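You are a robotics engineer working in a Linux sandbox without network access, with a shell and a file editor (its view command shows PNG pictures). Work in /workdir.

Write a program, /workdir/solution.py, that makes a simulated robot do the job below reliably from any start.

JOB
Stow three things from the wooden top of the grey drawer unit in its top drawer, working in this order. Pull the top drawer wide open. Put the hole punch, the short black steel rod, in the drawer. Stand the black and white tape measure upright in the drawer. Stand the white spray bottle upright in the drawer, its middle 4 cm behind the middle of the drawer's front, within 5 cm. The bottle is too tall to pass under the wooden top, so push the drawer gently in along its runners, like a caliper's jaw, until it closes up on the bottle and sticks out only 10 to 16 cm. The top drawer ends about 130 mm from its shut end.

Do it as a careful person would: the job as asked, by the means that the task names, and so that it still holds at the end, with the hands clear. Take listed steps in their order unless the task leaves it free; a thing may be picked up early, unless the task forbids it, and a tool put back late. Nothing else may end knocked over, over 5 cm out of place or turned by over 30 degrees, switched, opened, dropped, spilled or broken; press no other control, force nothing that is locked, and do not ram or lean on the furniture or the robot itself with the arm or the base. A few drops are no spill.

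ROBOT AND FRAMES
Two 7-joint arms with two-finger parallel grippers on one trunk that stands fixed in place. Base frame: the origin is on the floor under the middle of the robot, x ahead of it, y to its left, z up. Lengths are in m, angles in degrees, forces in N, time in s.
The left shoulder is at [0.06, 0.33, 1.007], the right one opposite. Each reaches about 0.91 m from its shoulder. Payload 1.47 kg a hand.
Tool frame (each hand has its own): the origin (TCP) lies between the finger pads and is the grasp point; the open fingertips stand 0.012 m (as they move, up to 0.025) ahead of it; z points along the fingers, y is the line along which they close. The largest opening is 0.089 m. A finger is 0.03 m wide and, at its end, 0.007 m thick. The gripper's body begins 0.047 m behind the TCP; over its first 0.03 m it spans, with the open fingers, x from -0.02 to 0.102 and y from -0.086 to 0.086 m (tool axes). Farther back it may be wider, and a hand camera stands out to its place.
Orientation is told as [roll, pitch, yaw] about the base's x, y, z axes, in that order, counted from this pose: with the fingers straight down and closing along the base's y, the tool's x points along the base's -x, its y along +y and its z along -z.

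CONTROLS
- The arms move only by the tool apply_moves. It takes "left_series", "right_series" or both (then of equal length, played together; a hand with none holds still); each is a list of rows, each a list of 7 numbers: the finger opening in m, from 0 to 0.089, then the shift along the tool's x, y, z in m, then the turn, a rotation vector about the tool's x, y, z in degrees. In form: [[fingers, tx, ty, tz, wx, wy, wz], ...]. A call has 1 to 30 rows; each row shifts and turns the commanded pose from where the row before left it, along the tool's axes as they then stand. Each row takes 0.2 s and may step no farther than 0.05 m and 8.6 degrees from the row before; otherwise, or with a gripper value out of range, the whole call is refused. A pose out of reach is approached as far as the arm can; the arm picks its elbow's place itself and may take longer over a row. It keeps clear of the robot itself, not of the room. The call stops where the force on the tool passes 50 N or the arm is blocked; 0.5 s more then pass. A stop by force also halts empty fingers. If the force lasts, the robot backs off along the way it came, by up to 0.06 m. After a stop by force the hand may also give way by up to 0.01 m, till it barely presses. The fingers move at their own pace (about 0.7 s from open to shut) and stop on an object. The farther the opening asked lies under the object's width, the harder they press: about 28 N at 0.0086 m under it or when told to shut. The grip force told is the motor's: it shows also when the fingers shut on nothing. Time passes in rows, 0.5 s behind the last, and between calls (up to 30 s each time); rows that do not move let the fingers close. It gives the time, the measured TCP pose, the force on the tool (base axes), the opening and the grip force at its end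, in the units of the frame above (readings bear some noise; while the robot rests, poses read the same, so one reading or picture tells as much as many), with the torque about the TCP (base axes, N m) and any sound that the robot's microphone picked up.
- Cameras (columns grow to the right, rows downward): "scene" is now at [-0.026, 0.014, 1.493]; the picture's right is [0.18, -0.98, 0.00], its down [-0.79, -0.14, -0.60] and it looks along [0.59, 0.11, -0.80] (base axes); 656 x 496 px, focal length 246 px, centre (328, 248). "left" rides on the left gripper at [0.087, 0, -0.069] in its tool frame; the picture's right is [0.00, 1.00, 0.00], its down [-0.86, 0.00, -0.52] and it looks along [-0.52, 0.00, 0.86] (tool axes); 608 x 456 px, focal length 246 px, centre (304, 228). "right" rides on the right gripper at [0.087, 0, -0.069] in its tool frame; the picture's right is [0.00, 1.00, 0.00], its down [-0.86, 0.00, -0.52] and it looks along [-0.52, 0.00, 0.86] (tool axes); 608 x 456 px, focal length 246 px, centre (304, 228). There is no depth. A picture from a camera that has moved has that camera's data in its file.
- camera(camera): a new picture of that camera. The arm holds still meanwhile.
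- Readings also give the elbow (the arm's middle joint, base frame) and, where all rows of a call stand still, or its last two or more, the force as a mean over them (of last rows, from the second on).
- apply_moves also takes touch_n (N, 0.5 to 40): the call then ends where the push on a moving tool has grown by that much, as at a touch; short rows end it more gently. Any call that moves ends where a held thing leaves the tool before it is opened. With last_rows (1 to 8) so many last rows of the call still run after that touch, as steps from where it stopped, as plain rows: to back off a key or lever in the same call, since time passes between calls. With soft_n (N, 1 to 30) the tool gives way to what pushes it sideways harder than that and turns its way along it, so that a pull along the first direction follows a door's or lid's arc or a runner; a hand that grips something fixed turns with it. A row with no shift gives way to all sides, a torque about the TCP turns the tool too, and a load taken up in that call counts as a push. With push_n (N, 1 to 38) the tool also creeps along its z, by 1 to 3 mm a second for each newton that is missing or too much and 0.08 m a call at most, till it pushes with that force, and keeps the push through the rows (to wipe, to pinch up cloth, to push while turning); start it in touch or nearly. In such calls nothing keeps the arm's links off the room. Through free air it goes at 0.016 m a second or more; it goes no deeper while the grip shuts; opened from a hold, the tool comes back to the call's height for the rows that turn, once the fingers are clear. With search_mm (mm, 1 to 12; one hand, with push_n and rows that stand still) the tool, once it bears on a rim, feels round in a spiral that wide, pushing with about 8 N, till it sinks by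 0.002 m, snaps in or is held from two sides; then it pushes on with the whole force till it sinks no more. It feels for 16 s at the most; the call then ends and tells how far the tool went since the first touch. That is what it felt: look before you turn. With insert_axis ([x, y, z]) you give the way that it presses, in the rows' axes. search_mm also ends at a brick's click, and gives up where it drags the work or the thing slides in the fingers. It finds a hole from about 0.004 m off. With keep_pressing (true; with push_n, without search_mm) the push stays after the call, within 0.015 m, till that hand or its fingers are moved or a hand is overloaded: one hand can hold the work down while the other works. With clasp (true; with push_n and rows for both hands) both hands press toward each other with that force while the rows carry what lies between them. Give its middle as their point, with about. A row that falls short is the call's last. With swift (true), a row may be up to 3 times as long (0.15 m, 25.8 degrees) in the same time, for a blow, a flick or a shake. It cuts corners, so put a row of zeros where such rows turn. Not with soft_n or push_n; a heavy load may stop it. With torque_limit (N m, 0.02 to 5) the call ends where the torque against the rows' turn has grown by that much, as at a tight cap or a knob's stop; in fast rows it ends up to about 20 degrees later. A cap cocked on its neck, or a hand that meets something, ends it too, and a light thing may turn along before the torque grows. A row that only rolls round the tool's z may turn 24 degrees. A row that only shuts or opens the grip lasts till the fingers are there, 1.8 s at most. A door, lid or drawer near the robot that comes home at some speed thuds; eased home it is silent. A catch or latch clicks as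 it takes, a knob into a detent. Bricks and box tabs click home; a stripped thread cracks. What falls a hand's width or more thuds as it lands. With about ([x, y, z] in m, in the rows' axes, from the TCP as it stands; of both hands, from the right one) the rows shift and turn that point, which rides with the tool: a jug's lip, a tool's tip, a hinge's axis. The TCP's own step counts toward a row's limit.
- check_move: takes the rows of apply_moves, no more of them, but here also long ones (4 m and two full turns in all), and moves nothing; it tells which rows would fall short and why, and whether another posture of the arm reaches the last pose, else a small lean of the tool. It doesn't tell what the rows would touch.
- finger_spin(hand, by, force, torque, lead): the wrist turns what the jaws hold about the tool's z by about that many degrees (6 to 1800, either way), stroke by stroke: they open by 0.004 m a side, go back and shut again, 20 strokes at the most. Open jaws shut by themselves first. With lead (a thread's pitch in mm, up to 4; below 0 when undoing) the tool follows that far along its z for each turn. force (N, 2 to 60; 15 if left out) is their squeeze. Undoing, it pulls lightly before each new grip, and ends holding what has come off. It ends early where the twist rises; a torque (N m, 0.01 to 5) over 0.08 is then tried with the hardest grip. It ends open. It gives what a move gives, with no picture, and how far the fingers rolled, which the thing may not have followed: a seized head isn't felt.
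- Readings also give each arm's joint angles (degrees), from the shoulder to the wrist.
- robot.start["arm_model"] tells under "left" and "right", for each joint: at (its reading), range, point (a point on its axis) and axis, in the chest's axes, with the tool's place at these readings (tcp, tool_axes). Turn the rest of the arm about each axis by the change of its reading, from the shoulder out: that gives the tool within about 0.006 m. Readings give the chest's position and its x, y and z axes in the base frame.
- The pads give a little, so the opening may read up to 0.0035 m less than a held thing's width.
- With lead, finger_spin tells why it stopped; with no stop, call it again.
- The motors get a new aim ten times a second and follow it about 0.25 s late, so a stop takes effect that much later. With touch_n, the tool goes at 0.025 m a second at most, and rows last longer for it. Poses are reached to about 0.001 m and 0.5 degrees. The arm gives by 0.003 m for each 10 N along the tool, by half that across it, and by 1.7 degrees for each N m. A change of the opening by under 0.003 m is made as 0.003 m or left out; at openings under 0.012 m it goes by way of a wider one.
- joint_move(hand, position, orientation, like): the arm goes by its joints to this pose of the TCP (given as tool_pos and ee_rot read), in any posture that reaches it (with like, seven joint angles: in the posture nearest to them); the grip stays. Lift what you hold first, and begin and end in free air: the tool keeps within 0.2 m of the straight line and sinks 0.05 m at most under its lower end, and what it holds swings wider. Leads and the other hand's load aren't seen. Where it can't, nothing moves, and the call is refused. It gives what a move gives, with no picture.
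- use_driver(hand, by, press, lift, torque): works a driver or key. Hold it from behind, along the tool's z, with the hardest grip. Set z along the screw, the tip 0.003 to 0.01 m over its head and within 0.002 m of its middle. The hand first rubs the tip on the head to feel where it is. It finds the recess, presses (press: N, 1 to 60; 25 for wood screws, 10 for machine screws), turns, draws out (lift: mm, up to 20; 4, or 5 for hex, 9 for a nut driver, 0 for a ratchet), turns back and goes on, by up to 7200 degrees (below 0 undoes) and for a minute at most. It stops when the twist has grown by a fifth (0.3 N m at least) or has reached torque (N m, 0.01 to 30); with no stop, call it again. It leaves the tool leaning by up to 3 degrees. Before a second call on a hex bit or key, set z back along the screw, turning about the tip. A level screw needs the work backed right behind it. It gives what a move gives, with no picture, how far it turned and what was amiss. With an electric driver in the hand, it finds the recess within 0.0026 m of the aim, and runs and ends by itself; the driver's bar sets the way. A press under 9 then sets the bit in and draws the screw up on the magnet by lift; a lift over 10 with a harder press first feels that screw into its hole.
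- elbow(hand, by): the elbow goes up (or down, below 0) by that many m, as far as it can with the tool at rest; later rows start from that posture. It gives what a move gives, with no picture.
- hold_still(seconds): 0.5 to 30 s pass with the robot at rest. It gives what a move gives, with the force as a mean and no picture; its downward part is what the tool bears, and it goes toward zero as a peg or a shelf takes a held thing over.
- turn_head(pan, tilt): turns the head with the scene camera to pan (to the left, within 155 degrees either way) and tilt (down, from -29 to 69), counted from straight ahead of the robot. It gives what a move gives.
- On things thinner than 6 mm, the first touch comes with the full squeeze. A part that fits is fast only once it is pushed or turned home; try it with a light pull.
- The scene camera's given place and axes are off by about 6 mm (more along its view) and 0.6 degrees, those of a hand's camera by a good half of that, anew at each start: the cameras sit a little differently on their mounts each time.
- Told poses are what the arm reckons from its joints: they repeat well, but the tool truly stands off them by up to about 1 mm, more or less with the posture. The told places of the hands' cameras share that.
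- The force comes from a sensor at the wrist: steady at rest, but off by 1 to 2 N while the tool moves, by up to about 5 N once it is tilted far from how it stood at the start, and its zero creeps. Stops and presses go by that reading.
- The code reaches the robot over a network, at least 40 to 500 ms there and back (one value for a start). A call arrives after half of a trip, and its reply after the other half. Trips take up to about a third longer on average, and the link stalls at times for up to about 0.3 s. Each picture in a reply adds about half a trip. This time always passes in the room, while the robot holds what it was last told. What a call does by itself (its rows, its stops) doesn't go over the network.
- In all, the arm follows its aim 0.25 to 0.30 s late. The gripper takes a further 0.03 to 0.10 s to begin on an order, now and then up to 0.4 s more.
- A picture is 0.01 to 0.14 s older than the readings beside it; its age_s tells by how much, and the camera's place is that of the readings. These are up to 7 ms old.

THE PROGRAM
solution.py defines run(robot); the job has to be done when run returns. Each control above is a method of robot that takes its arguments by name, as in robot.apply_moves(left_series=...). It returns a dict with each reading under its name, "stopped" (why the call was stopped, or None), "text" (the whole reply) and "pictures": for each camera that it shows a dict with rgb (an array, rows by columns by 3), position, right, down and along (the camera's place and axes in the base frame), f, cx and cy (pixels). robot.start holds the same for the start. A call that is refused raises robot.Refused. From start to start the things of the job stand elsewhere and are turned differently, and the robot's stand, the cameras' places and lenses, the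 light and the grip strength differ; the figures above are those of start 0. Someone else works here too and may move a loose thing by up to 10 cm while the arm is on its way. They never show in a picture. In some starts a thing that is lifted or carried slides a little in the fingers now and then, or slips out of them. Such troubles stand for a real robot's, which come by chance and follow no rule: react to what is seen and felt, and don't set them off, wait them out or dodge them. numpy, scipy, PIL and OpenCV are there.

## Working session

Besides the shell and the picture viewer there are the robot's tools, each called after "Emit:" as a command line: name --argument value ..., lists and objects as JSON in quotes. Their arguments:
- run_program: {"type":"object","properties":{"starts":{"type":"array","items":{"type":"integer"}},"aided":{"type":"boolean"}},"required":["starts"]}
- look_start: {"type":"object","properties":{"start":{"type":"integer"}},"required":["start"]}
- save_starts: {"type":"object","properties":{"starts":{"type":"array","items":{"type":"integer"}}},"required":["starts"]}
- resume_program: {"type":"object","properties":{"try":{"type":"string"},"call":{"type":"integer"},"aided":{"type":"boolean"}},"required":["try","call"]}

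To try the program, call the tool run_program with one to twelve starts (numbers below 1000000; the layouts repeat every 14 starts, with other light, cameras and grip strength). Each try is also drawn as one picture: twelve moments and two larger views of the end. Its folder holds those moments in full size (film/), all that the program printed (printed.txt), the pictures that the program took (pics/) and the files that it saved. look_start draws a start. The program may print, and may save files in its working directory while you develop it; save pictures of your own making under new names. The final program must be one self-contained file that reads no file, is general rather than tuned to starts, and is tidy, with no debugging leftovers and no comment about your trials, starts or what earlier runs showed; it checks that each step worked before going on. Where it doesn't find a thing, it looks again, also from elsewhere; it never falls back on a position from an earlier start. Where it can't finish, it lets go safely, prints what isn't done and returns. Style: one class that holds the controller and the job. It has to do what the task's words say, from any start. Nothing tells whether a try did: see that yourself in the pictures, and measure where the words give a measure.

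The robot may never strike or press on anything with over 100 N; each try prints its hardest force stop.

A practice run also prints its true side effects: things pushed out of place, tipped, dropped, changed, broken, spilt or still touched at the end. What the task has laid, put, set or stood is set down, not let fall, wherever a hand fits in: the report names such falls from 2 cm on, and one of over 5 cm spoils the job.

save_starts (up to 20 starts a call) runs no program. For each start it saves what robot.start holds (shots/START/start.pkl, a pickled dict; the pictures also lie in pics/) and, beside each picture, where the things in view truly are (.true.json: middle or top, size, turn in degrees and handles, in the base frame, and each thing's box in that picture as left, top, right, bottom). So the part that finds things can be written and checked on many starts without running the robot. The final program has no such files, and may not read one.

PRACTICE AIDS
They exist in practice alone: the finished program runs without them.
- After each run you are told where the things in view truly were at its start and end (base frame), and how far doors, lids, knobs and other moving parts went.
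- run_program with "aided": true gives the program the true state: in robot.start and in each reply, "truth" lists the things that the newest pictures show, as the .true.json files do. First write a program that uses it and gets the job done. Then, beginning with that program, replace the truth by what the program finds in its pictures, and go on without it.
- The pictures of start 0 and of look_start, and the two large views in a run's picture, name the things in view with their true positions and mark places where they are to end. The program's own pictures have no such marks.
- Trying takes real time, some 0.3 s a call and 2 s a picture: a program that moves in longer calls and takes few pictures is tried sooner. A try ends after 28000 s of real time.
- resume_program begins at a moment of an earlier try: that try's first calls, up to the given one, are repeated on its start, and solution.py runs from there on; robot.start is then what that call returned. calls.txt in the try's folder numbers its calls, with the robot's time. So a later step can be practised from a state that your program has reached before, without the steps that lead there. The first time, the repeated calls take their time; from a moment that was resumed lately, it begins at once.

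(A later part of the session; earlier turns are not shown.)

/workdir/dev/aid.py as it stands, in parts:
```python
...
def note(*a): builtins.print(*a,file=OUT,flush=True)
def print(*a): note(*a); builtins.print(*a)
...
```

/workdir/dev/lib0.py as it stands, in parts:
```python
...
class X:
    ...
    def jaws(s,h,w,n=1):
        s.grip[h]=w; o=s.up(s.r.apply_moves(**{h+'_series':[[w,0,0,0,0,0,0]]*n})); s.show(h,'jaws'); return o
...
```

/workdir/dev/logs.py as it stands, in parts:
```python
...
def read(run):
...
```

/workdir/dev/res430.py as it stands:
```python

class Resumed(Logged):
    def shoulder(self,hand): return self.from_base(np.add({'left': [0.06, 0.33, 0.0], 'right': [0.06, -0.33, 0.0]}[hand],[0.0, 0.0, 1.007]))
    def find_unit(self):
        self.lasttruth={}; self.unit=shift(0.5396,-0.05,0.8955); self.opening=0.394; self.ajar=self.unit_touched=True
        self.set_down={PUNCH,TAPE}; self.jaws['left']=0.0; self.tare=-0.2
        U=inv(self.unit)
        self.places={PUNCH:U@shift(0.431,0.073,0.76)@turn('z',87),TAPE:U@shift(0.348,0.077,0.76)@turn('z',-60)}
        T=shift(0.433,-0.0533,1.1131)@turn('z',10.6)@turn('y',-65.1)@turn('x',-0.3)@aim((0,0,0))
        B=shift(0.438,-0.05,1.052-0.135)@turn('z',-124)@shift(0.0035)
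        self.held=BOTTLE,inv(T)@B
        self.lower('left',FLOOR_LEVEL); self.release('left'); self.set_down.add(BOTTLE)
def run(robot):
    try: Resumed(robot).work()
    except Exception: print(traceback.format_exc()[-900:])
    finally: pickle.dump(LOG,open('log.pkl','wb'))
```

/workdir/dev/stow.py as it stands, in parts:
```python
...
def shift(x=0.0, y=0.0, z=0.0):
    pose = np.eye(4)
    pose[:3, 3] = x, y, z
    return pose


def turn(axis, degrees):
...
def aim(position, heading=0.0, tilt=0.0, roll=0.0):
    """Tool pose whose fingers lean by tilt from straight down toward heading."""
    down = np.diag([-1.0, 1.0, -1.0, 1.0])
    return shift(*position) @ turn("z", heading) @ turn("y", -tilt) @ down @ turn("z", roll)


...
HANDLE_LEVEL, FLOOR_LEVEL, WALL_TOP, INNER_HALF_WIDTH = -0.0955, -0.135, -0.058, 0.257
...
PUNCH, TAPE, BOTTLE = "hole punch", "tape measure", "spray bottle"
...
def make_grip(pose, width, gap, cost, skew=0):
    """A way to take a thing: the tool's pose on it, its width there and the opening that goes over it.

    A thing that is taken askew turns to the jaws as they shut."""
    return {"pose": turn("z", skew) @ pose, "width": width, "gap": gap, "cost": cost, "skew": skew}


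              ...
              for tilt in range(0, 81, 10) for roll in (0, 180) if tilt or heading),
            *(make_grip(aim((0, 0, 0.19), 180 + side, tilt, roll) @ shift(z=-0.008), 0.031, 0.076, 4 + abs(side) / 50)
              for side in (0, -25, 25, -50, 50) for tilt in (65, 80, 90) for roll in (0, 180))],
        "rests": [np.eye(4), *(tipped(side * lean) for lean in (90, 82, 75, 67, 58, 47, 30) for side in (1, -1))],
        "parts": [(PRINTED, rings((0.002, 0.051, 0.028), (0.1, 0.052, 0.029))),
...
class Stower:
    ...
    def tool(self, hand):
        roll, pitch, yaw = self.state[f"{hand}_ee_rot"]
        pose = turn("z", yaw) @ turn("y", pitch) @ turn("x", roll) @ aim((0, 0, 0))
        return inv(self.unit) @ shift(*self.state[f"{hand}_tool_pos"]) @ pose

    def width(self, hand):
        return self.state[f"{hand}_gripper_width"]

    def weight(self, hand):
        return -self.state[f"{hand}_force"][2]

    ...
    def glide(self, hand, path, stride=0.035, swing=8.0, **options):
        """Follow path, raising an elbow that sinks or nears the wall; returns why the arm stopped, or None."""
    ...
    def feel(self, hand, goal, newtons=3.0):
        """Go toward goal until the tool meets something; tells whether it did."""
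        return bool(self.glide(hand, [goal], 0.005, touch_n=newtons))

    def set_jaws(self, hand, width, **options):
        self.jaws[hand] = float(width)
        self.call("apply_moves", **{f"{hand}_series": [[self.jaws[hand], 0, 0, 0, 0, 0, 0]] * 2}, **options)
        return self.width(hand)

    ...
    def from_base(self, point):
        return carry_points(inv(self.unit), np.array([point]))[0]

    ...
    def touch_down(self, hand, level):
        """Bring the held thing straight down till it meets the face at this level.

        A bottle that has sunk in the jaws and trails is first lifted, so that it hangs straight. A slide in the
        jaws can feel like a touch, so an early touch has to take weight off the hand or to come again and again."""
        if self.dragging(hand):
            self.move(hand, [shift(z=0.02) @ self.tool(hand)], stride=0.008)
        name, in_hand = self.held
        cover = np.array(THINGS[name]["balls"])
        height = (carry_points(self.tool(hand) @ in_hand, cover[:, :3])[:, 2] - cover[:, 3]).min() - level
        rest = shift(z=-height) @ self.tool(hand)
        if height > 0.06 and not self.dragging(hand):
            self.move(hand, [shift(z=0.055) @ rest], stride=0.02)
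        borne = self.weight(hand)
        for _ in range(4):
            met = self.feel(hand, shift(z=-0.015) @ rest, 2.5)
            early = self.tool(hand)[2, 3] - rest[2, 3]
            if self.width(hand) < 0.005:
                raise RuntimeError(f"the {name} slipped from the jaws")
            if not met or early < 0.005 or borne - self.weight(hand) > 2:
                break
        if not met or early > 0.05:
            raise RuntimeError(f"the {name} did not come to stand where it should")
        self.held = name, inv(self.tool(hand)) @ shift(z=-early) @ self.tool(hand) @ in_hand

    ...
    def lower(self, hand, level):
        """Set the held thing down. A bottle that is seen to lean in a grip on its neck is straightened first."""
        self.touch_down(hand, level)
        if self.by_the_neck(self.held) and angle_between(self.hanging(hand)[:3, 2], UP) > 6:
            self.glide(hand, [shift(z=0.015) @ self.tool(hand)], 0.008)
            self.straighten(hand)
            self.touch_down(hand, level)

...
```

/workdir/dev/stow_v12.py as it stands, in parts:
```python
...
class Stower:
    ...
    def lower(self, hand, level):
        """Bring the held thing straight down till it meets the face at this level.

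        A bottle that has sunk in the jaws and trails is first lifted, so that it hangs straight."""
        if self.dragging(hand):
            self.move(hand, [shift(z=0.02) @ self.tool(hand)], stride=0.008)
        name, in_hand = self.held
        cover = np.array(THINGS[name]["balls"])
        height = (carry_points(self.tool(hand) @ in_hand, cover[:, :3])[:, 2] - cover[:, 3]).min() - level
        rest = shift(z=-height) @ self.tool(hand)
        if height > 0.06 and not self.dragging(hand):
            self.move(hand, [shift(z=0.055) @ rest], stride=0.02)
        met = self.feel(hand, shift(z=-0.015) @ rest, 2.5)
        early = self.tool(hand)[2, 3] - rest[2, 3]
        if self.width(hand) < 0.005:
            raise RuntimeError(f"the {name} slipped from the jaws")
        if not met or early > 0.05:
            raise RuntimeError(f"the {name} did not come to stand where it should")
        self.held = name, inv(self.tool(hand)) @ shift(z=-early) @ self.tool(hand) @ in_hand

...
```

Emit:
resume_program --try "051_start430" --call 158 --aided true

```text
start 430: the program ran to its end; ended at 461 s after 90 calls; force stops 0; side effects: none; picture: runs/057_start430/film.png
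truly, at the start (base frame, m): top drawer middle [0.775, -0.05, 0.779], slid to 0.0 (shut 0.0, open 0.475); hole punch middle [0.648, -0.053, 0.901], turned 180.0 degrees; tape measure middle [0.754, -0.073, 0.928], turned -89.0 degrees; spray bottle middle [0.709, 0.07, 1.03], turned -108.0 degrees; spray bottle trigger middle [0.72, 0.105, 1.12], turned to -0.0 degrees (shut 0.0, open 20.0)
truly, at the end (base frame, m): top drawer middle [0.65, -0.05, 0.779], slid to 0.1248 (shut 0.0, open 0.475); tape measure middle [0.618, 0.077, 0.794], turned -60.0 degrees; spray bottle middle [0.513, -0.052, 0.895], turned -90.0 degrees
truly, parts that move: top drawer slides from 0 (shut) to 475 (open) mm: 0 at the start, 0 to 394.2 on the way, 124.8 at the end; spray bottle trigger turns from 0 (shut) to 20 (open) degrees: -0 at the start, -0 to -0 on the way, -0 at the end; second drawer slides from 0 (shut) to 475 (open) mm: 0 at the start, 0 to 0 on the way, 0 at the end
The job is done.
```

```bash
cd /workdir/runs; d=$(ls -d 0*_start430 | tail -1); echo $d; grep -v CHECK $d/log.txt | cut -c1-230 | head -40
```

```text
057_start430
  288.8 l n3 {'touch_n': 2.5} [-0.107, -0.004, 0.0587] F [-1.2, -2.3, -4.0] M [0.13, -0.27, 0.11] w 0.032 q [82, 9, -17, 125, -79, 61, -50] st 0.0 stopped in row 2 (left hand): TOUCH
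LOAD 2 spray@[-0.067, 0.003, -0.136] e[38, 7, -1] -4° tilt0 up1.0 BAD seen tilt 8.4 sc 79.8 ag 0.44 mv 37 nominal [2, 0, 1] -4° tilt0 up1.0
  292.5 l n2  [-0.1066, -0.0038, 0.0729] F [-1.5, -2.0, -7.6] M [0.12, -0.12, 0.14] w 0.032 q [82, 8, -17, 125, -78, 61, -52] st 0.0 
LOAD 5 spray@[-0.068, 0.003, -0.121] e[35, 6, -1] -4° tilt0 up1.0 BAD seen tilt 8.2 sc 90.3 ag 0.47 mv 35 nominal [0, 0, 0] -4° tilt0 up1.0
  296.4 l n5  [-0.1065, -0.0037, 0.0726] F [-1.2, -1.8, -7.7] M [0.18, -0.26, 0.12] w 0.032 q [80, 5, -17, 124, -70, 56, -61] st 0.0 
  298.1 l n5 {'touch_n': 2.5} [-0.1066, -0.0035, 0.0622] F [-1.2, -1.9, -6.4] M [0.21, -0.19, 0.15] w 0.032 q [79, 6, -17, 124, -71, 55, -59] st 0.0 stopped in row 4 (left hand): TOUCH
  300.3 l n2  [-0.1066, -0.0039, 0.0622] F [-1.7, -2.7, 0.0] M [0.19, -0.17, 0.14] w 0.05 q [79, 7, -17, 124, -71, 55, -59] st 0.0 
MOVED 300.3 spray bottle (0.429, -0.052, 0.899, -120.0, 9) -> (0.43, -0.051, 0.897, -105.0, 4)
  302.2 l n27 {'touch_n': 3} [-0.123, -0.0061, 0.061] F [-1.9, -2.8, -0.9] M [0.2, -0.18, 0.14] w 0.0496 q [80, 6, -15, 125, -70, 57, -58] st 0.0 stopped in row 5 (left hand): TOUCH
MOVED 302.2 spray bottle (0.43, -0.051, 0.897, -105.0, 4) -> (0.423, -0.056, 0.896, -107.0, 1)
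  304.2 l n4 {'touch_n': 3.0} [-0.1226, -0.0068, 0.0487] F [-1.2, -3.1, -0.1] M [0.14, -0.17, 0.13] w 0.05 q [80, 7, -15, 125, -71, 56, -56] st 0.0 stopped in row 4 (left hand): TOUCH
  305.8 l n2  [-0.1225, -0.0058, 0.0489] F [-1.3, -2.1, 0.2] M [0.18, -0.16, 0.16] w 0.088 q [80, 7, -15, 125, -71, 56, -56] st 0.0 
  312.1 l n27 {'touch_n': 3} [-0.2112, -0.0223, 0.0895] F [-1.4, -1.8, 0.0] M [0.15, -0.19, 0.11] w 0.088 q [85, 1, -7, 126, -63, 69, -58] st 0.0 
  315.8 l n12  [-0.224, 0.1118, 0.1814] F [-1.8, -1.4, 0.8] M [0.05, -0.19, -0.11] w 0.088 q [80, -3, -6, 112, -41, 105, -50] st 0.0 
  319.1 l n12  [-0.2287, 0.1975, 0.2222] F [-0.9, 0.6, 0.6] M [-0.13, -0.18, 0.04] w 0.088 q [59, 6, -23, 88, -1, 130, -4] st 0.5 
  322.3 l n12  [-0.2345, 0.3093, 0.2629] F [0.5, 0.0, -0.6] M [-0.03, 0.11, -0.02] w 0.088 q [40, -29, -34, 111, 15, 112, 63] st 0.0 
  325.5 l n12  [-0.2405, 0.4305, 0.3033] F [0.2, -1.2, -0.2] M [0.16, 0.01, 0.0] w 0.088 q [-2, -52, -16, 123, 10, 92, 122] st 0.0 
  334.0 l n12  [-0.2387, 0.3532, 0.2363] F [0.6, 0.1, -0.2] M [-0.02, 0.12, -0.02] w 0.088 q [37, -34, -33, 116, 5, 109, 58] st 0.0 
  337.2 l n12  [-0.2371, 0.2771, 0.1696] F [-0.7, 0.2, 0.8] M [-0.07, -0.16, 0.01] w 0.088 q [67, -21, -30, 117, -13, 110, -4] st 0.0 
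  340.7 l n12  [-0.2351, 0.2005, 0.102] F [-1.4, -0.7, 0.8] M [0.07, -0.18, -0.05] w 0.088 q [88, -35, -24, 142, -41, 86, -56] st 0.0 
  342.7 l n6  [-0.2326, 0.0852, 0.0013] F [-0.9, -0.9, 0.8] M [0.07, -0.11, -0.02] w 0.088 q [92, -3, -27, 134, -33, 64, -50] st 0.0 
  348.4 l n12  [-0.2362, 0.2386, 0.136] F [-1.2, -0.5, 0.9] M [0.01, -0.18, -0.07] w 0.088 q [78, -24, -25, 127, -26, 100, -31] st 0.0 
  351.8 l n12  [-0.2382, 0.3148, 0.2035] F [-0.1, 0.3, -0.1] M [-0.04, 0.0, 0.05] w 0.088 q [54, -24, -34, 114, -2, 113, 25] st 0.0 
  355.0 l n12  [-0.2393, 0.3912, 0.2703] F [0.6, -0.4, -0.7] M [0.01, 0.1, -0.07] w 0.088 q [18, -44, -26, 120, 10, 101, 90] st 0.0 
  357.1 l n6  [-0.2401, 0.4299, 0.3042] F [-0.2, -1.0, -0.3] M [0.14, -0.02, 0.01] w 0.088 q [-1, -52, -17, 123, 10, 92, 123] st 0.0 
STUDY 9 tape @[-0.187, 0.127, -0.135] e[5, 0, -1] 0° tilt1 up1.0 y0.0 True far: tape @[-0.192, 0.127, -0.135] e[0, 0, -1] 0° tilt1 up1.0 cpu 1.7
SURVEY 9 open 0.3940/0.3942 hole @[-0.109, 0.123, -0.135] e[0, 0, 0] 0° tilt88 up1.0 | tape @[-0.187, 0.127, -0.135] e[5, 0, -1] 0° tilt1 up1.0 | spray@[-0.117, -0.01, -0.135] e[3, 0, 0] -2° tilt0 up1.0 ['spra 206', 'tape 59', 'ho
PLAN spray bottle left z [0.0, 0.0, -1.0] x [-0.33, -0.95, 0.0] [0.0, 0.0, 0.255] 0.027 skew 0 cpu 0.8
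  361.9 l n12  [-0.1994, 0.2827, 0.2766] F [0.6, -0.2, 0.0] M [0.03, 0.11, -0.03] w 0.0721 q [32, -27, -18, 107, 9, 104, 71] st 0.0 
  365.1 l n12  [-0.1584, 0.1369, 0.249] F [0.0, -0.2, 0.7] M [0.03, 0.0, -0.01] w 0.0721 q [48, -4, -11, 91, 0, 102, 9] st 0.0 
  368.4 l n12  [-0.1164, -0.0099, 0.2208] F [0.0, -0.6, 0.4] M [0.08, 0.01, -0.01] w 0.0721 q [49, 12, -3, 76, 0, 90, -62] st 0.0 
INSPECT 12 spray@[-0.117, -0.01, -0.135] e[3, 0, 0] -2° tilt0 up1.0 sc 121.5 ag 0.71 mv 0 before [3, 0, 0] -2° tilt0 up1.0
  372.4 l n3  [-0.1176, -0.0108, 0.1714] F [-0.1, -0.7, -0.1] M [0.11, 0.0, -0.01] w 0.0721 q [53, 10, -7, 87, 1, 81, -62] st 0.0 
INSPECT 15 spray@[-0.117, -0.01, -0.135] e[3, 0, 0] -2° tilt0 up1.0 sc 94.8 ag 0.74 mv 0 before [3, 0, 0] -2° tilt0 up1.0
  375.3 l n2  [-0.1166, -0.009, 0.1702] F [-0.1, -0.8, 0.0] M [0.12, 0.0, -0.01] w 0.0721 q [53, 10, -7, 87, 1, 81, -63] st 0.0 
  378.3 l n11 {'touch_n': 3.0} [-0.1174, -0.0103, 0.1189] F [-0.1, -0.4, 0.2] M [0.07, 0.01, -0.01] w 0.0721 q [53, 10, -6, 95, 1, 73, -62] st 0.0 
INSPECT 18 spray@[-0.119, -0.011, -0.135] e[1, -1, 0] -1° tilt0 up1.0 sc 48.0 ag 0.52 mv 2 before [3, 0, 0] -2° tilt0 up1.0
  381.9 l n2  [-0.1176, -0.0102, 0.1193] F [-0.6, -0.2, 0.3] M [0.06, -0.01, -0.01] w 0.024 q [53, 10, -6, 95, 1, 73, -62] st 0.0 
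  383.6 l n4  [-0.1171, -0.0105, 0.1437] F [-0.2, -0.4, -7.9] M [0.07, -0.01, -0.01] w 0.024 q [53, 10, -6, 91, 1, 77, -62] st 0.0 
LOAD 21 spray@[-0.115, -0.004, -0.111] e[2, 7, -1] -1° tilt0 up1.0 seen tilt 2.1 sc 47.6 ag 0.52 mv 6 nominal [0, 1, -1] -1° tilt0 up1.0
```

```bash
cd /workdir/dev; cp stow_v12.py stow.py; python - <<'E'
s=open('stow.py').read()
def rep(a,b):
    global s
    assert s.count(a)==1,a
    s=s.replace(a,b)
rep('''        A bottle that has sunk in the jaws and trails is first lifted, so that it hangs straight."""
''','''        A bottle that has sunk in the jaws and trails is first lifted, so that it hangs straight. A slide in the
        jaws can feel like a touch, so an early touch has to take weight off the hand or to come again and again."""
''')
rep('''        met = self.feel(hand, shift(z=-0.015) @ rest, 2.5)
        early = self.tool(hand)[2, 3] - rest[2, 3]
        if self.width(hand) < 0.005:
            raise RuntimeError(f"the {name} slipped from the jaws")
''','''        borne = self.weight(hand)
        for _ in range(4):
            met = self.feel(hand, shift(z=-0.015) @ rest, 2.5)
            early = self.tool(hand)[2, 3] - rest[2, 3]
            if self.width(hand) < 0.005:
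                raise RuntimeError(f"the {name} slipped from the jaws")
            if not met or early < 0.005 or borne - self.weight(hand) > 2:
                break
''')
rep('''            *(make_grip(aim((0, 0, 0.19), 180 + side, tilt, roll) @ shift(z=-0.008), 0.031, 0.076, 4 + abs(side) / 50)
''','''            *(make_grip(aim((0, 0, 0.19), 180 + side, tilt, roll) @ shift(z=-0.008), 0.031, 0.076,
                        4 + abs(side) / 50 + (90 - tilt) / 15)
''')
open('stow.py','w').write(s)
E
awk 'length>120' stow.py; diff stow_v12.py stow.py; cat stow.py aid.py res430.py > ../solution.py
```

```text
238c238,239
<             *(make_grip(aim((0, 0, 0.19), 180 + side, tilt, roll) @ shift(z=-0.008), 0.031, 0.076, 4 + abs(side) / 50)
---
>             *(make_grip(aim((0, 0, 0.19), 180 + side, tilt, roll) @ shift(z=-0.008), 0.031, 0.076,
>                         4 + abs(side) / 50 + (90 - tilt) / 15)
1194c1195,1196
<         A bottle that has sunk in the jaws and trails is first lifted, so that it hangs straight."""
---
>         A bottle that has sunk in the jaws and trails is first lifted, so that it hangs straight. A slide in the
>         jaws can feel like a touch, so an early touch has to take weight off the hand or to come again and again."""
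1203,1206c1205,1212
<         met = self.feel(hand, shift(z=-0.015) @ rest, 2.5)
<         early = self.tool(hand)[2, 3] - rest[2, 3]
<         if self.width(hand) < 0.005:
<             raise RuntimeError(f"the {name} slipped from the jaws")
---
>         borne = self.weight(hand)
>         for _ in range(4):
>             met = self.feel(hand, shift(z=-0.015) @ rest, 2.5)
>             early = self.tool(hand)[2, 3] - rest[2, 3]
>             if self.width(hand) < 0.005:
>                 raise RuntimeError(f"the {name} slipped from the jaws")
>             if not met or early < 0.005 or borne - self.weight(hand) > 2:
>                 break
```

Emit:
resume_program --try "051_start430" --call 158

```text
start 430: the program ran to its end; ended at 558 s after 150 calls; force stops 0; side effects: none; picture: runs/058_start430/film.png
truly, at the start (base frame, m): top drawer middle [0.775, -0.05, 0.779], slid to 0.0 (shut 0.0, open 0.475); hole punch middle [0.648, -0.053, 0.901], turned 180.0 degrees; tape measure middle [0.754, -0.073, 0.928], turned -89.0 degrees; spray bottle middle [0.709, 0.07, 1.03], turned -108.0 degrees; spray bottle trigger middle [0.72, 0.105, 1.12], turned to -0.0 degrees (shut 0.0, open 20.0)
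truly, at the end (base frame, m): top drawer middle [0.651, -0.05, 0.779], slid to 0.1242 (shut 0.0, open 0.475); tape measure middle [0.619, 0.077, 0.794], turned -60.0 degrees; spray bottle middle [0.513, -0.047, 0.895], turned -90.0 degrees
truly, parts that move: top drawer slides from 0 (shut) to 475 (open) mm: 0 at the start, 0 to 394.2 on the way, 124.2 at the end; spray bottle trigger turns from 0 (shut) to 20 (open) degrees: -0 at the start, -0 to 20 on the way, -0 at the end; second drawer slides from 0 (shut) to 475 (open) mm: 0 at the start, 0 to 0 on the way, 0 at the end
Trouble: the left hand does not come free.
Trouble: the left hand did not arrive: stopped in row 3 (left hand): the held thing left the tool.
Trouble: the spray bottle is not where it was seen before.
The job is done.
```

```bash
cd /workdir/runs; d=$(ls -d 0*_start430 | tail -1); echo $d; grep -v CHECK $d/log.txt | cut -c1-230 | head -24
```

```text
058_start430
  288.6 l n7 {'touch_n': 2.5} [-0.1068, -0.0035, 0.0776] F [-0.9, -2.1, -4.2] M [0.15, -0.37, 0.14] w 0.0324 q [77, 7, -12, 125, -78, 62, -53] st 0.0 stopped in row 2 (left hand): TOUCH
  289.9 l n7 {'touch_n': 2.5} [-0.107, -0.0036, 0.0776] F [-1.0, -2.3, -3.5] M [0.18, -0.4, 0.15] w 0.0324 q [77, 7, -12, 125, -78, 62, -53] st 0.0 stopped in row 2 (left hand): TOUCH
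  291.2 l n7 {'touch_n': 2.5} [-0.1063, -0.0034, 0.0776] F [-1.4, -2.2, -3.2] M [0.16, -0.28, 0.14] w 0.0324 q [77, 7, -12, 125, -78, 62, -53] st 0.0 stopped in row 2 (left hand): TOUCH
  292.5 l n7 {'touch_n': 2.5} [-0.1068, -0.0035, 0.0776] F [-0.9, -2.3, -3.6] M [0.15, -0.35, 0.15] w 0.0324 q [77, 7, -12, 125, -78, 62, -53] st 0.0 stopped in row 2 (left hand): TOUCH
  293.9 l n2  [-0.1062, -0.003, 0.0761] F [-1.5, -1.6, -5.7] M [0.32, -0.16, 0.17] w 0.05 q [77, 7, -12, 125, -78, 62, -53] st 0.0 
  295.6 l n27 {'touch_n': 3} [-0.1175, -0.0061, 0.0769] F [-1.5, -2.2, -2.8] M [0.2, -0.2, 0.12] w 0.05 q [78, 6, -10, 125, -77, 63, -53] st 0.0 stopped in row 4 (left hand): TOUCH
  297.4 l n4 {'touch_n': 3.0} [-0.1176, -0.0055, 0.0673] F [-1.7, -2.6, -2.3] M [0.22, -0.2, 0.18] w 0.05 q [77, 7, -10, 126, -78, 63, -51] st 0.0 stopped in row 4 (left hand): TOUCH
  299.1 l n2  [-0.1173, -0.0053, 0.0671] F [-1.5, -1.6, -5.1] M [0.38, -0.2, 0.18] w 0.0876 q [77, 8, -10, 126, -78, 63, -51] st 0.0 
  304.2 l n28 {'touch_n': 3} [-0.2066, -0.0221, 0.0684] F [-2.1, -2.9, -0.4] M [0.18, -0.19, 0.16] w 0.088 q [83, 6, -3, 127, -70, 73, -49] st 0.0 stopped in row 21 (left hand): TOUCH
  306.0 l n4 {'touch_n': 3.0} [-0.2062, -0.0217, 0.0581] F [-1.1, -3.0, -0.8] M [0.14, -0.19, 0.16] w 0.0884 q [83, 7, -3, 127, -71, 72, -47] st 0.0 stopped in row 4 (left hand): TOUCH
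  307.2 l n2  [-0.206, -0.0218, 0.0585] F [-1.0, -2.7, -2.1] M [0.22, -0.22, 0.16] w 0.088 q [83, 7, -3, 127, -71, 72, -47] st 0.0 
  309.0 l n28 {'touch_n': 3} [-0.2194, -0.024, 0.0592] F [-1.1, -2.8, -0.3] M [0.12, -0.15, 0.14] w 0.088 q [84, 7, -1, 127, -70, 74, -47] st 0.0 stopped in row 5 (left hand): TOUCH
  310.4 l n4 {'touch_n': 3.0} [-0.2194, -0.0245, 0.0579] F [-1.1, -2.9, -0.1] M [0.14, -0.19, 0.18] w 0.088 q [84, 7, -1, 127, -70, 74, -47] st 0.0 stopped in row 2 (left hand): TOUCH
  311.6 l n2  [-0.2196, -0.024, 0.0581] F [-1.3, -3.2, 0.1] M [0.11, -0.22, 0.15] w 0.0884 q [84, 7, -1, 127, -70, 74, -47] st 0.0 
Trouble: the left hand does not come free.
  313.6 l n3  [-0.2197, -0.0238, 0.0784] F [-1.3, -2.0, -8.0] M [0.1, -0.2, 0.15] w 0.0428 q [84, 5, -1, 126, -69, 75, -49] st 0.0  heard: click
  315.5 l n7 {'touch_n': 2.5} [-0.2199, -0.024, 0.063] F [-1.1, -2.3, -5.0] M [-0.04, -0.23, 0.15] w 0.0428 q [83, 6, -1, 127, -70, 74, -47] st 0.0 stopped in row 5 (left hand): TOUCH
  317.0 l n2  [-0.22, -0.0243, 0.0635] F [-2.0, -2.3, 1.1] M [0.12, -0.15, 0.14] w 0.0612 q [83, 6, -1, 127, -70, 74, -47] st 0.0 
  323.5 l n28 {'touch_n': 3} [-0.3086, -0.0395, 0.1027] F [-1.5, -2.1, -0.1] M [0.15, -0.2, 0.16] w 0.0612 q [89, 5, 6, 122, -61, 86, -49] st 0.0 
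  327.2 l n12  [-0.291, 0.1814, 0.1567] F [-2.6, -0.6, 0.8] M [-0.07, -0.29, -0.28] w 0.088 q [72, 0, -6, 111, -21, 120, -24] st 0.0 
  330.5 l n12  [-0.2719, 0.3302, 0.212] F [-0.3, 0.6, 0.2] M [-0.09, -0.07, 0.12] w 0.088 q [47, -15, -31, 110, 0, 127, 13] st 0.4 
  333.7 l n12  [-0.254, 0.4081, 0.2654] F [0.8, -0.2, -0.7] M [-0.02, 0.14, -0.09] w 0.088 q [15, -36, -31, 115, 14, 111, 69] st 0.0 
  336.6 l n9  [-0.2398, 0.4295, 0.3054] F [0.1, -0.7, -0.2] M [0.1, 0.0, -0.02] w 0.088 q [-12, -49, -12, 122, 15, 94, 116] st 0.0 
  JM left 337.8 [-2.5, -51.8, -16.3, 123.3, 10.8, 92.7, 122.6] None
```

```bash
cd /workdir/dev; cat > res430b.py <<'E'

class Resumed(Logged):
    def snap(self,tag):
        ims=[]
        for c in ('left','right','scene'):
            r=self.robot.camera(camera=c); im=r['pictures'][c]['rgb'][...,::-1]
            if c=='right': im=im[120:360,200:520]
            if c=='scene': im=im[170:350,240:480]
            ims.append(cv2.resize(im,(480,360),interpolation=cv2.INTER_CUBIC))
        note('SNAP',tag,[(t['centre'],t['yaw'],t['tilt']) for t in r.get('truth',[]) if t['name']==BOTTLE])
        im=np.vstack(ims); cv2.putText(im,tag,(5,20),0,0.6,(0,255,255),2); self.snaps.append(im); cv2.imwrite('steps.png',np.hstack(self.snaps))
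    def shoulder(self,hand): return self.from_base(np.add({'left': [0.06, 0.33, 0.0], 'right': [0.06, -0.33, 0.0]}[hand],[0.0, 0.0, 1.007]))
    def go(self):
        self.snaps=[]
        self.lasttruth={}; self.unit=shift(0.5396,-0.05,0.8955); self.opening=0.394; self.ajar=self.unit_touched=True
        self.set_down={PUNCH,TAPE}; self.jaws['left']=0.0; self.tare=-0.2
        note(self.state['t'],self.tool('left')[:3,3],self.state['left_force'])
        T=shift(0.433,-0.0533,1.1131)@turn('z',10.6)@turn('y',-65.1)@turn('x',-0.3)@aim((0,0,0))
        B=shift(0.438,-0.05,1.052-0.135)@turn('z',-124)@shift(0.0035)
        self.held=BOTTLE,inv(T)@B
        h='left'
        self.lower(h,FLOOR_LEVEL); self.snap('down')
        retreat=self.retreat(self.held); self.held=None
        self.set_jaws(h,self.width(h)+0.018); self.snap('opened')
        self.feel(h,shift(z=0.052-self.tool(h)[2,3])@self.tool(h)); self.snap('sunk')
        back=self.tool(h)@retreat
        self.glide(h,[back,shift(z=0.04)@back],0.005,touch_n=3); self.snap('back')
def run(robot):
    try: Resumed(robot).go()
    except Exception: print(traceback.format_exc()[-900:])
E
cat stow.py aid.py res430b.py > ../solution.py
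```

```text
(no output)
```

Emit:
resume_program --try "051_start430" --call 158

```text
start 430: the program ran to its end; ended at 305 s after 16 calls; force stops 0; side effects: none; picture: runs/059_start430/film.png
truly, at the start (base frame, m): top drawer middle [0.775, -0.05, 0.779], slid to 0.0 (shut 0.0, open 0.475); hole punch middle [0.648, -0.053, 0.901], turned 180.0 degrees; tape measure middle [0.754, -0.073, 0.928], turned -89.0 degrees; spray bottle middle [0.709, 0.07, 1.03], turned -108.0 degrees; spray bottle trigger middle [0.72, 0.105, 1.12], turned to -0.0 degrees (shut 0.0, open 20.0)
truly, at the end (base frame, m): top drawer middle [0.381, -0.05, 0.779], slid to 0.3942 (shut 0.0, open 0.475); hole punch middle [0.431, 0.073, 0.766], turned 177.0 degrees; tape measure middle [0.348, 0.077, 0.794], turned -60.0 degrees; spray bottle middle [0.437, -0.05, 0.895], turned -120.0 degrees; spray bottle trigger middle [0.455, -0.018, 0.986], turned to -0.0 degrees (shut 0.0, open 20.0)
truly, parts that move: top drawer slides from 0 (shut) to 475 (open) mm: 0 at the start, 0 to 394.2 on the way, 394.2 at the end; spray bottle trigger turns from 0 (shut) to 20 (open) degrees: -0 at the start, -0 to -0 on the way, -0 at the end
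```

```bash
cd /workdir/runs; d=$(ls -d 0*_start430 | tail -1); echo $d; grep -v CHECK $d/log.txt | cut -c1-230 | head -24; cp $d/steps.png ../dev/steps.png
```

```text
059_start430
287.4 [-0.1065 -0.0037  0.0589] [-1.0, -2.1, -4.7]
  288.8 l n3 {'touch_n': 2.5} [-0.107, -0.004, 0.0587] F [-1.2, -2.3, -4.0] M [0.13, -0.27, 0.11] w 0.032 q [82, 9, -17, 125, -79, 61, -50] st 0.0 stopped in row 2 (left hand): TOUCH
SNAP down []
  292.5 l n2  [-0.1063, -0.0035, 0.0573] F [-1.3, -1.7, 0.3] M [0.11, -0.13, 0.11] w 0.0496 q [82, 9, -17, 125, -78, 60, -51] st 0.0 
SNAP opened []
  295.3 l n2 {'touch_n': 3.0} [-0.1061, -0.0037, 0.0522] F [-1.3, -2.1, 0.1] M [0.14, -0.16, 0.17] w 0.0496 q [82, 10, -17, 125, -78, 60, -50] st 0.0 
SNAP sunk []
  303.1 l n27 {'touch_n': 3} [-0.1947, -0.0194, 0.0919] F [-1.5, -1.9, -0.1] M [0.13, -0.19, 0.14] w 0.0496 q [88, 3, -9, 126, -70, 73, -52] st 0.0 
SNAP back []
```

View /workdir/dev/steps.png

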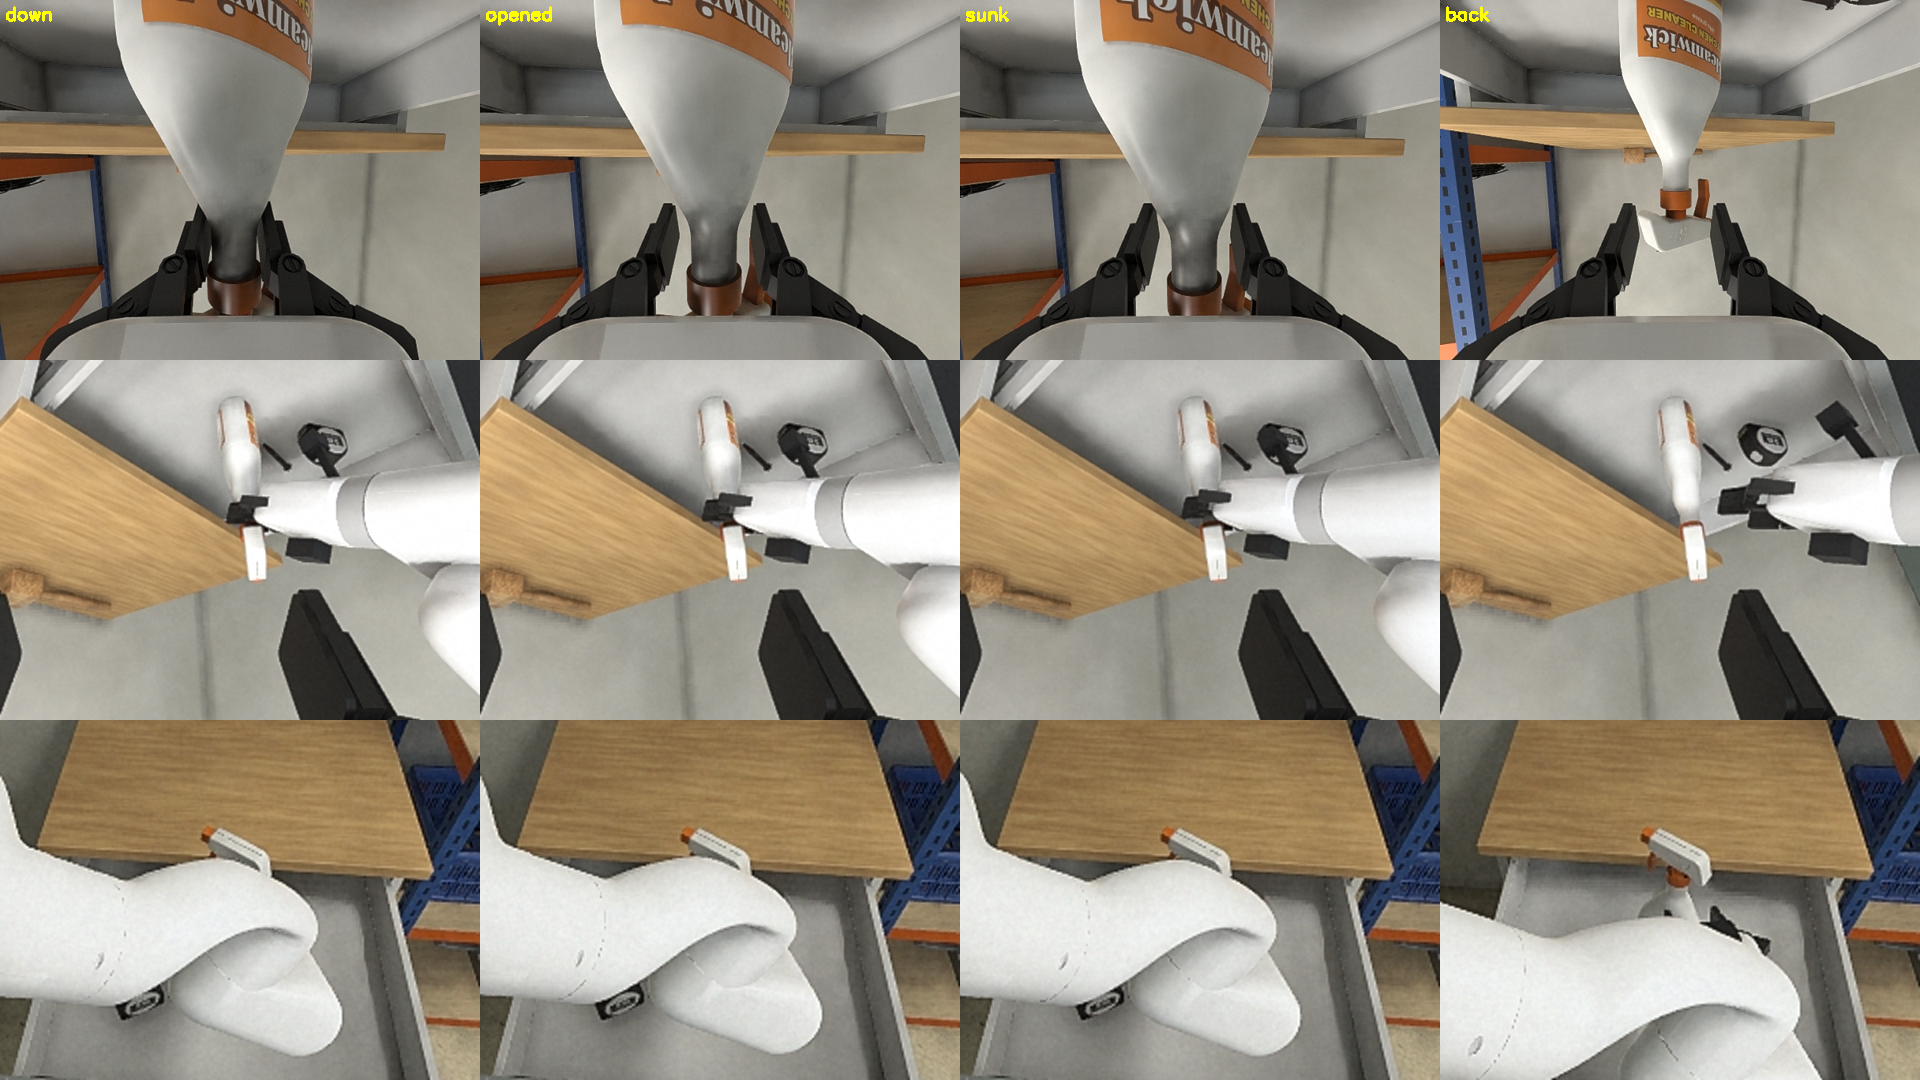

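```bash
cd /workdir/dev; python - <<'E'
s=open('res430b.py').read()
s=s.replace("        self.lower(h,FLOOR_LEVEL); self.snap('down')","""        self.set_jaws(h,0.036); self.set_jaws(h,0); self.snap('slid')
        self.lower(h,FLOOR_LEVEL); self.snap('down')""")
s=s.replace("self.snap('opened')","self.snap('opened')").replace("(480,360)","(400,300)")
open('res430c.py','w').write(s)
E
cat stow.py aid.py res430c.py > ../solution.py
```

```text
(no output)
```

Emit:
resume_program --try "051_start430" --call 157 --aided true

```text
start 430: the program ran to its end; ended at 307 s after 24 calls; force stops 0; side effects: spray is still touched; picture: runs/060_start430/film.png
truly, at the start (base frame, m): top drawer middle [0.775, -0.05, 0.779], slid to 0.0 (shut 0.0, open 0.475); hole punch middle [0.648, -0.053, 0.901], turned 180.0 degrees; tape measure middle [0.754, -0.073, 0.928], turned -89.0 degrees; spray bottle middle [0.709, 0.07, 1.03], turned -108.0 degrees; spray bottle trigger middle [0.72, 0.105, 1.12], turned to -0.0 degrees (shut 0.0, open 20.0)
truly, at the end (base frame, m): top drawer middle [0.381, -0.05, 0.779], slid to 0.3942 (shut 0.0, open 0.475); hole punch middle [0.431, 0.073, 0.766], turned 177.0 degrees; tape measure middle [0.348, 0.077, 0.794], turned -60.0 degrees; spray bottle middle [0.41, -0.071, 0.898], turned -138.0 degrees; spray bottle trigger middle [0.441, -0.04, 0.985], turned to -0.0 degrees (shut 0.0, open 20.0)
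truly, parts that move: top drawer slides from 0 (shut) to 475 (open) mm: 0 at the start, 0 to 394.2 on the way, 394.2 at the end; spray bottle trigger turns from 0 (shut) to 20 (open) degrees: -0 at the start, -0 to -0 on the way, -0 at the end
```

```bash
cd /workdir/runs; d=$(ls -d 0*_start430 | tail -1); echo $d; grep -v CHECK $d/log.txt | cut -c1-230 | head -24; cp $d/steps.png ../dev/steps.png
```

```text
060_start430
283.9 [-0.1066 -0.0037  0.1127] [-1.6, -2.3, -7.3]
  285.2 l n2  [-0.1058, -0.0034, 0.1111] F [-1.2, -2.2, -7.8] M [0.32, -0.22, 0.18] w 0.0364 q [77, 4, -12, 123, -76, 64, -58] st 0.0 
  286.6 l n2  [-0.1063, -0.0036, 0.1116] F [-1.6, -2.1, -1.7] M [0.31, -0.23, 0.17] w 0.0364 q [77, 4, -11, 123, -76, 64, -58] st 0.0 
SNAP slid [([0.433, -0.064, 0.931], -121.0, 14)]
  289.7 l n3  [-0.1064, -0.0038, 0.1332] F [-1.5, -1.9, -7.8] M [0.32, -0.25, 0.15] w 0.0364 q [77, 2, -11, 122, -75, 65, -61] st 0.0 
  290.8 l n1  [-0.1062, -0.0028, 0.1157] F [-1.6, -1.8, -7.8] M [0.3, -0.21, 0.13] w 0.0364 q [77, 3, -11, 123, -76, 64, -58] st 0.0 
  293.4 l n14 {'touch_n': 2.5} [-0.1064, -0.0039, 0.081] F [-1.5, -2.0, -6.7] M [0.25, -0.2, 0.14] w 0.0356 q [82, 7, -17, 125, -77, 61, -54] st 0.0 stopped in row 9 (left hand): TOUCH
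  294.7 l n7 {'touch_n': 2.5} [-0.1067, -0.0039, 0.0808] F [-1.2, -2.5, -4.7] M [0.16, -0.27, 0.15] w 0.0352 q [82, 7, -17, 125, -78, 61, -53] st 0.0 stopped in row 2 (left hand): TOUCH
SNAP down [([0.431, -0.063, 0.901], -122.0, 14)]
  297.8 l n2  [-0.1062, -0.0039, 0.0795] F [-1.7, -1.9, -6.1] M [0.31, -0.19, 0.16] w 0.0524 q [82, 7, -17, 125, -78, 62, -53] st 0.0 
MOVED 297.8 spray bottle (0.431, -0.063, 0.901, -122.0, 14) -> (0.432, -0.067, 0.901, -121.0, 12)
SNAP opened [([0.433, -0.068, 0.901], -121.0, 12)]
  300.9 l n6 {'touch_n': 3.0} [-0.1054, -0.0042, 0.0742] F [-1.8, -2.5, -1.0] M [0.18, -0.2, 0.17] w 0.0528 q [82, 8, -17, 125, -78, 61, -52] st 0.0 stopped in row 4 (left hand): TOUCH
MOVED 300.9 spray bottle (0.432, -0.067, 0.901, -121.0, 12) -> (0.428, -0.069, 0.9, -125.0, 11)
SNAP sunk [([0.428, -0.069, 0.9], -126.0, 11)]
  305.1 l n26 {'touch_n': 3} [-0.1409, -0.0105, 0.0743] F [-1.9, -2.8, -1.2] M [0.2, -0.18, 0.16] w 0.0528 q [84, 6, -14, 126, -75, 65, -51] st 0.0 stopped in row 9 (left hand): TOUCH
MOVED 305.1 spray bottle (0.428, -0.069, 0.9, -125.0, 11) -> (0.41, -0.071, 0.898, -137.0, 5)
SNAP back [([0.41, -0.071, 0.898], -138.0, 5)]
```

View /workdir/dev/steps.png

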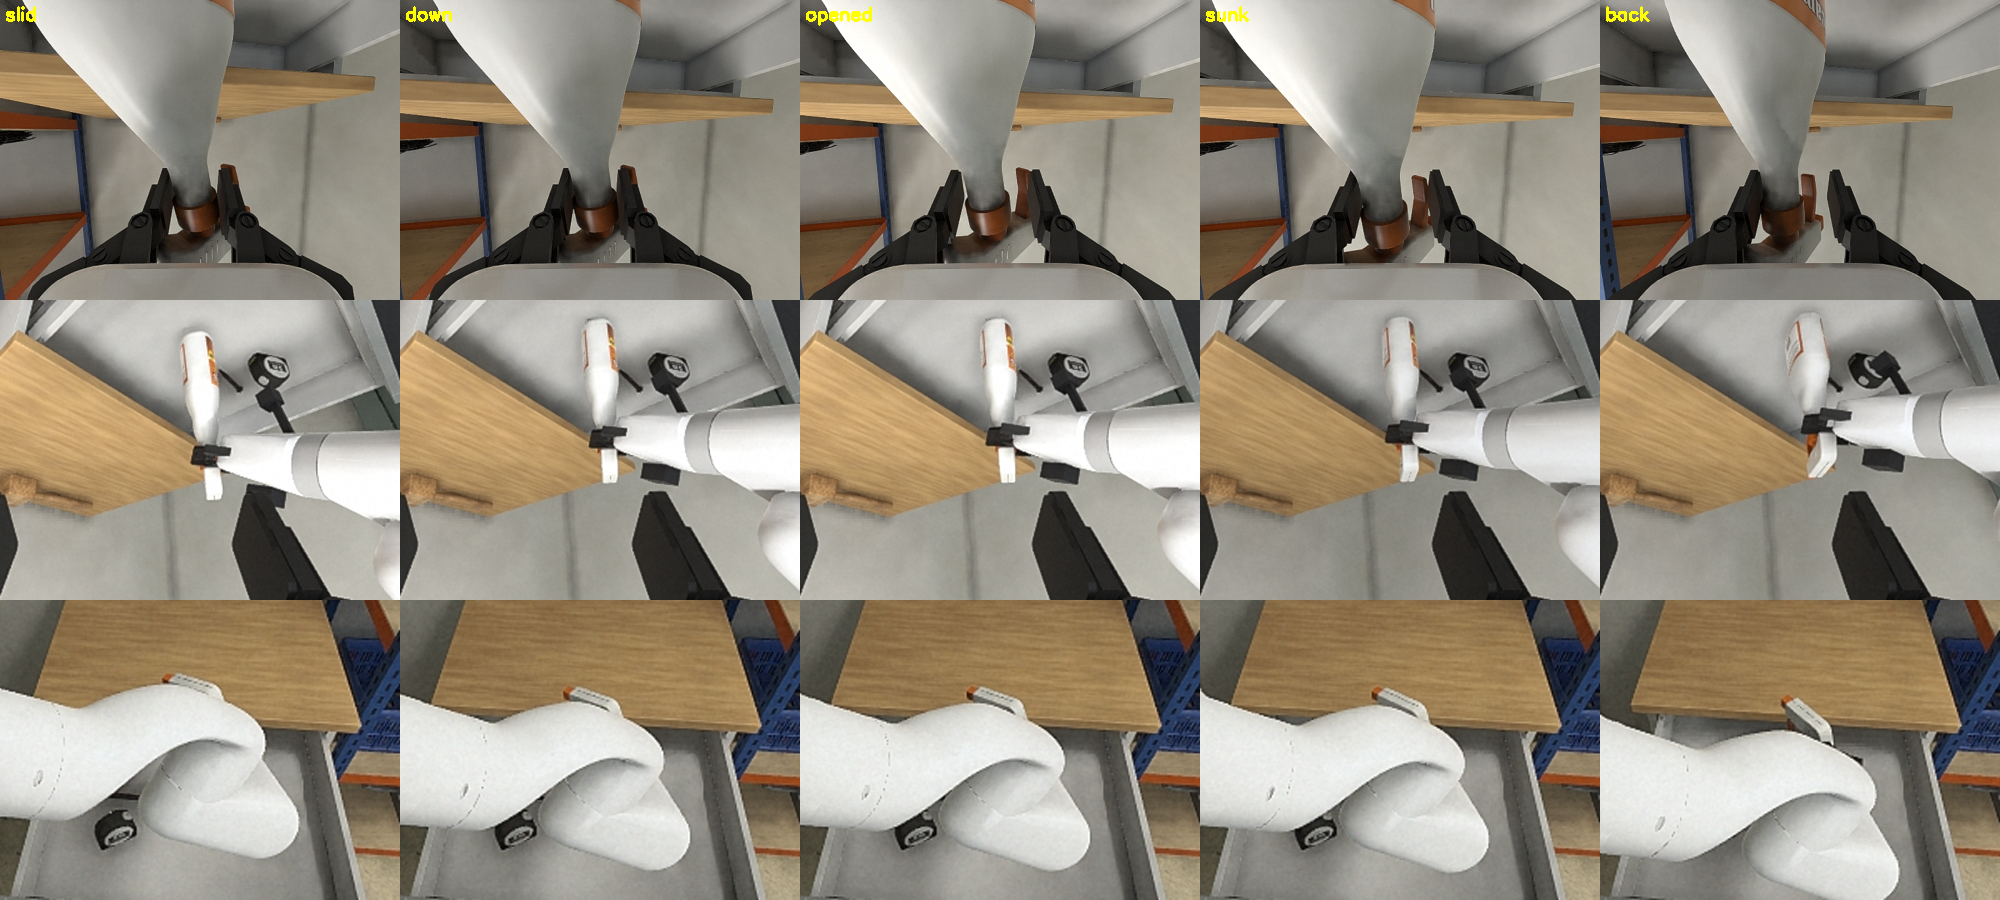

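```bash
cd /workdir/dev; sed -i "s/self.feel(h,shift(z=0.052-self.tool(h)\[2,3\])@self.tool(h))/self.feel(h,shift(z=0.05-self.tool(h)[2,3])@self.tool(h),12)/" res430c.py; grep -n "0.05-" res430c.py; cat stow.py aid.py res430c.py > ../solution.py
```

```text
26:        self.feel(h,shift(z=0.05-self.tool(h)[2,3])@self.tool(h),12); self.snap('sunk')
```

Emit:
resume_program --try "051_start430" --call 157 --aided true

```text
start 430: the program ran to its end; ended at 306 s after 23 calls; force stops 0; side effects: spray is still touched; picture: runs/061_start430/film.png
truly, at the start (base frame, m): top drawer middle [0.775, -0.05, 0.779], slid to 0.0 (shut 0.0, open 0.475); hole punch middle [0.648, -0.053, 0.901], turned 180.0 degrees; tape measure middle [0.754, -0.073, 0.928], turned -89.0 degrees; spray bottle middle [0.709, 0.07, 1.03], turned -108.0 degrees; spray bottle trigger middle [0.72, 0.105, 1.12], turned to -0.0 degrees (shut 0.0, open 20.0)
truly, at the end (base frame, m): top drawer middle [0.381, -0.05, 0.779], slid to 0.3942 (shut 0.0, open 0.475); hole punch middle [0.431, 0.073, 0.766], turned 177.0 degrees; tape measure middle [0.348, 0.077, 0.794], turned -60.0 degrees; spray bottle middle [0.419, -0.065, 0.898], turned -138.0 degrees; spray bottle trigger middle [0.453, -0.039, 0.985], turned to -0.0 degrees (shut 0.0, open 20.0)
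truly, parts that move: top drawer slides from 0 (shut) to 475 (open) mm: 0 at the start, 0 to 394.2 on the way, 394.2 at the end; spray bottle trigger turns from 0 (shut) to 20 (open) degrees: -0 at the start, -0 to -0 on the way, -0 at the end
```

```bash
cd /workdir/runs; d=$(ls -d 0*_start430 | tail -1); echo $d; grep -v CHECK $d/log.txt | cut -c1-230 | head -24; cp $d/steps.png ../dev/steps.png
```

```text
061_start430
283.9 [-0.1068 -0.0034  0.1125] [-1.6, -2.1, -7.3]
  285.2 l n2  [-0.1056, -0.0032, 0.1114] F [-1.2, -2.2, -7.8] M [0.33, -0.23, 0.18] w 0.0364 q [77, 4, -12, 123, -76, 64, -58] st 0.0 
  286.6 l n2  [-0.1056, -0.0031, 0.1114] F [-1.6, -2.0, -1.8] M [0.33, -0.26, 0.16] w 0.0364 q [77, 3, -12, 124, -76, 63, -58] st 0.0 
SNAP slid [([0.432, -0.065, 0.931], -124.0, 15)]
  290.4 l n3  [-0.1061, -0.0033, 0.1316] F [-1.5, -2.2, -7.7] M [0.31, -0.22, 0.16] w 0.0364 q [77, 1, -11, 123, -75, 64, -61] st 0.0 
  291.5 l n1  [-0.1067, -0.0034, 0.1166] F [-1.6, -2.0, -7.7] M [0.31, -0.22, 0.14] w 0.0364 q [77, 3, -11, 124, -76, 64, -58] st 0.0 
  294.3 l n15 {'touch_n': 2.5} [-0.1067, -0.0034, 0.0813] F [-0.8, -2.5, -4.5] M [0.2, -0.31, 0.17] w 0.036 q [83, 6, -18, 125, -78, 61, -53] st 0.0 stopped in row 10 (left hand): TOUCH
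SNAP down [([0.431, -0.066, 0.901], -124.0, 15)]
  297.4 l n2  [-0.106, -0.0034, 0.0797] F [-1.7, -2.1, -6.0] M [0.33, -0.18, 0.17] w 0.0536 q [83, 7, -18, 125, -78, 61, -53] st 0.0 
SNAP opened [([0.432, -0.069, 0.901], -123.0, 13)]
  301.3 l n6 {'touch_n': 12} [-0.1062, -0.0029, 0.0501] F [-1.9, -2.6, -1.9] M [0.18, -0.26, 0.16] w 0.054 q [82, 10, -17, 126, -79, 60, -49] st 0.1 
MOVED 301.3 spray bottle (0.432, -0.069, 0.901, -123.0, 13) -> (0.421, -0.065, 0.897, -137.0, 4)
SNAP sunk [([0.421, -0.065, 0.897], -138.0, 4)]
  304.2 l n28 {'touch_n': 3} [-0.1081, -0.0042, 0.0519] F [-1.8, -2.6, -0.5] M [0.12, -0.38, 0.15] w 0.054 q [82, 10, -17, 126, -79, 60, -49] st 0.1 stopped in row 2 (left hand): TOUCH
SNAP back [([0.419, -0.065, 0.898], -138.0, 5)]
```

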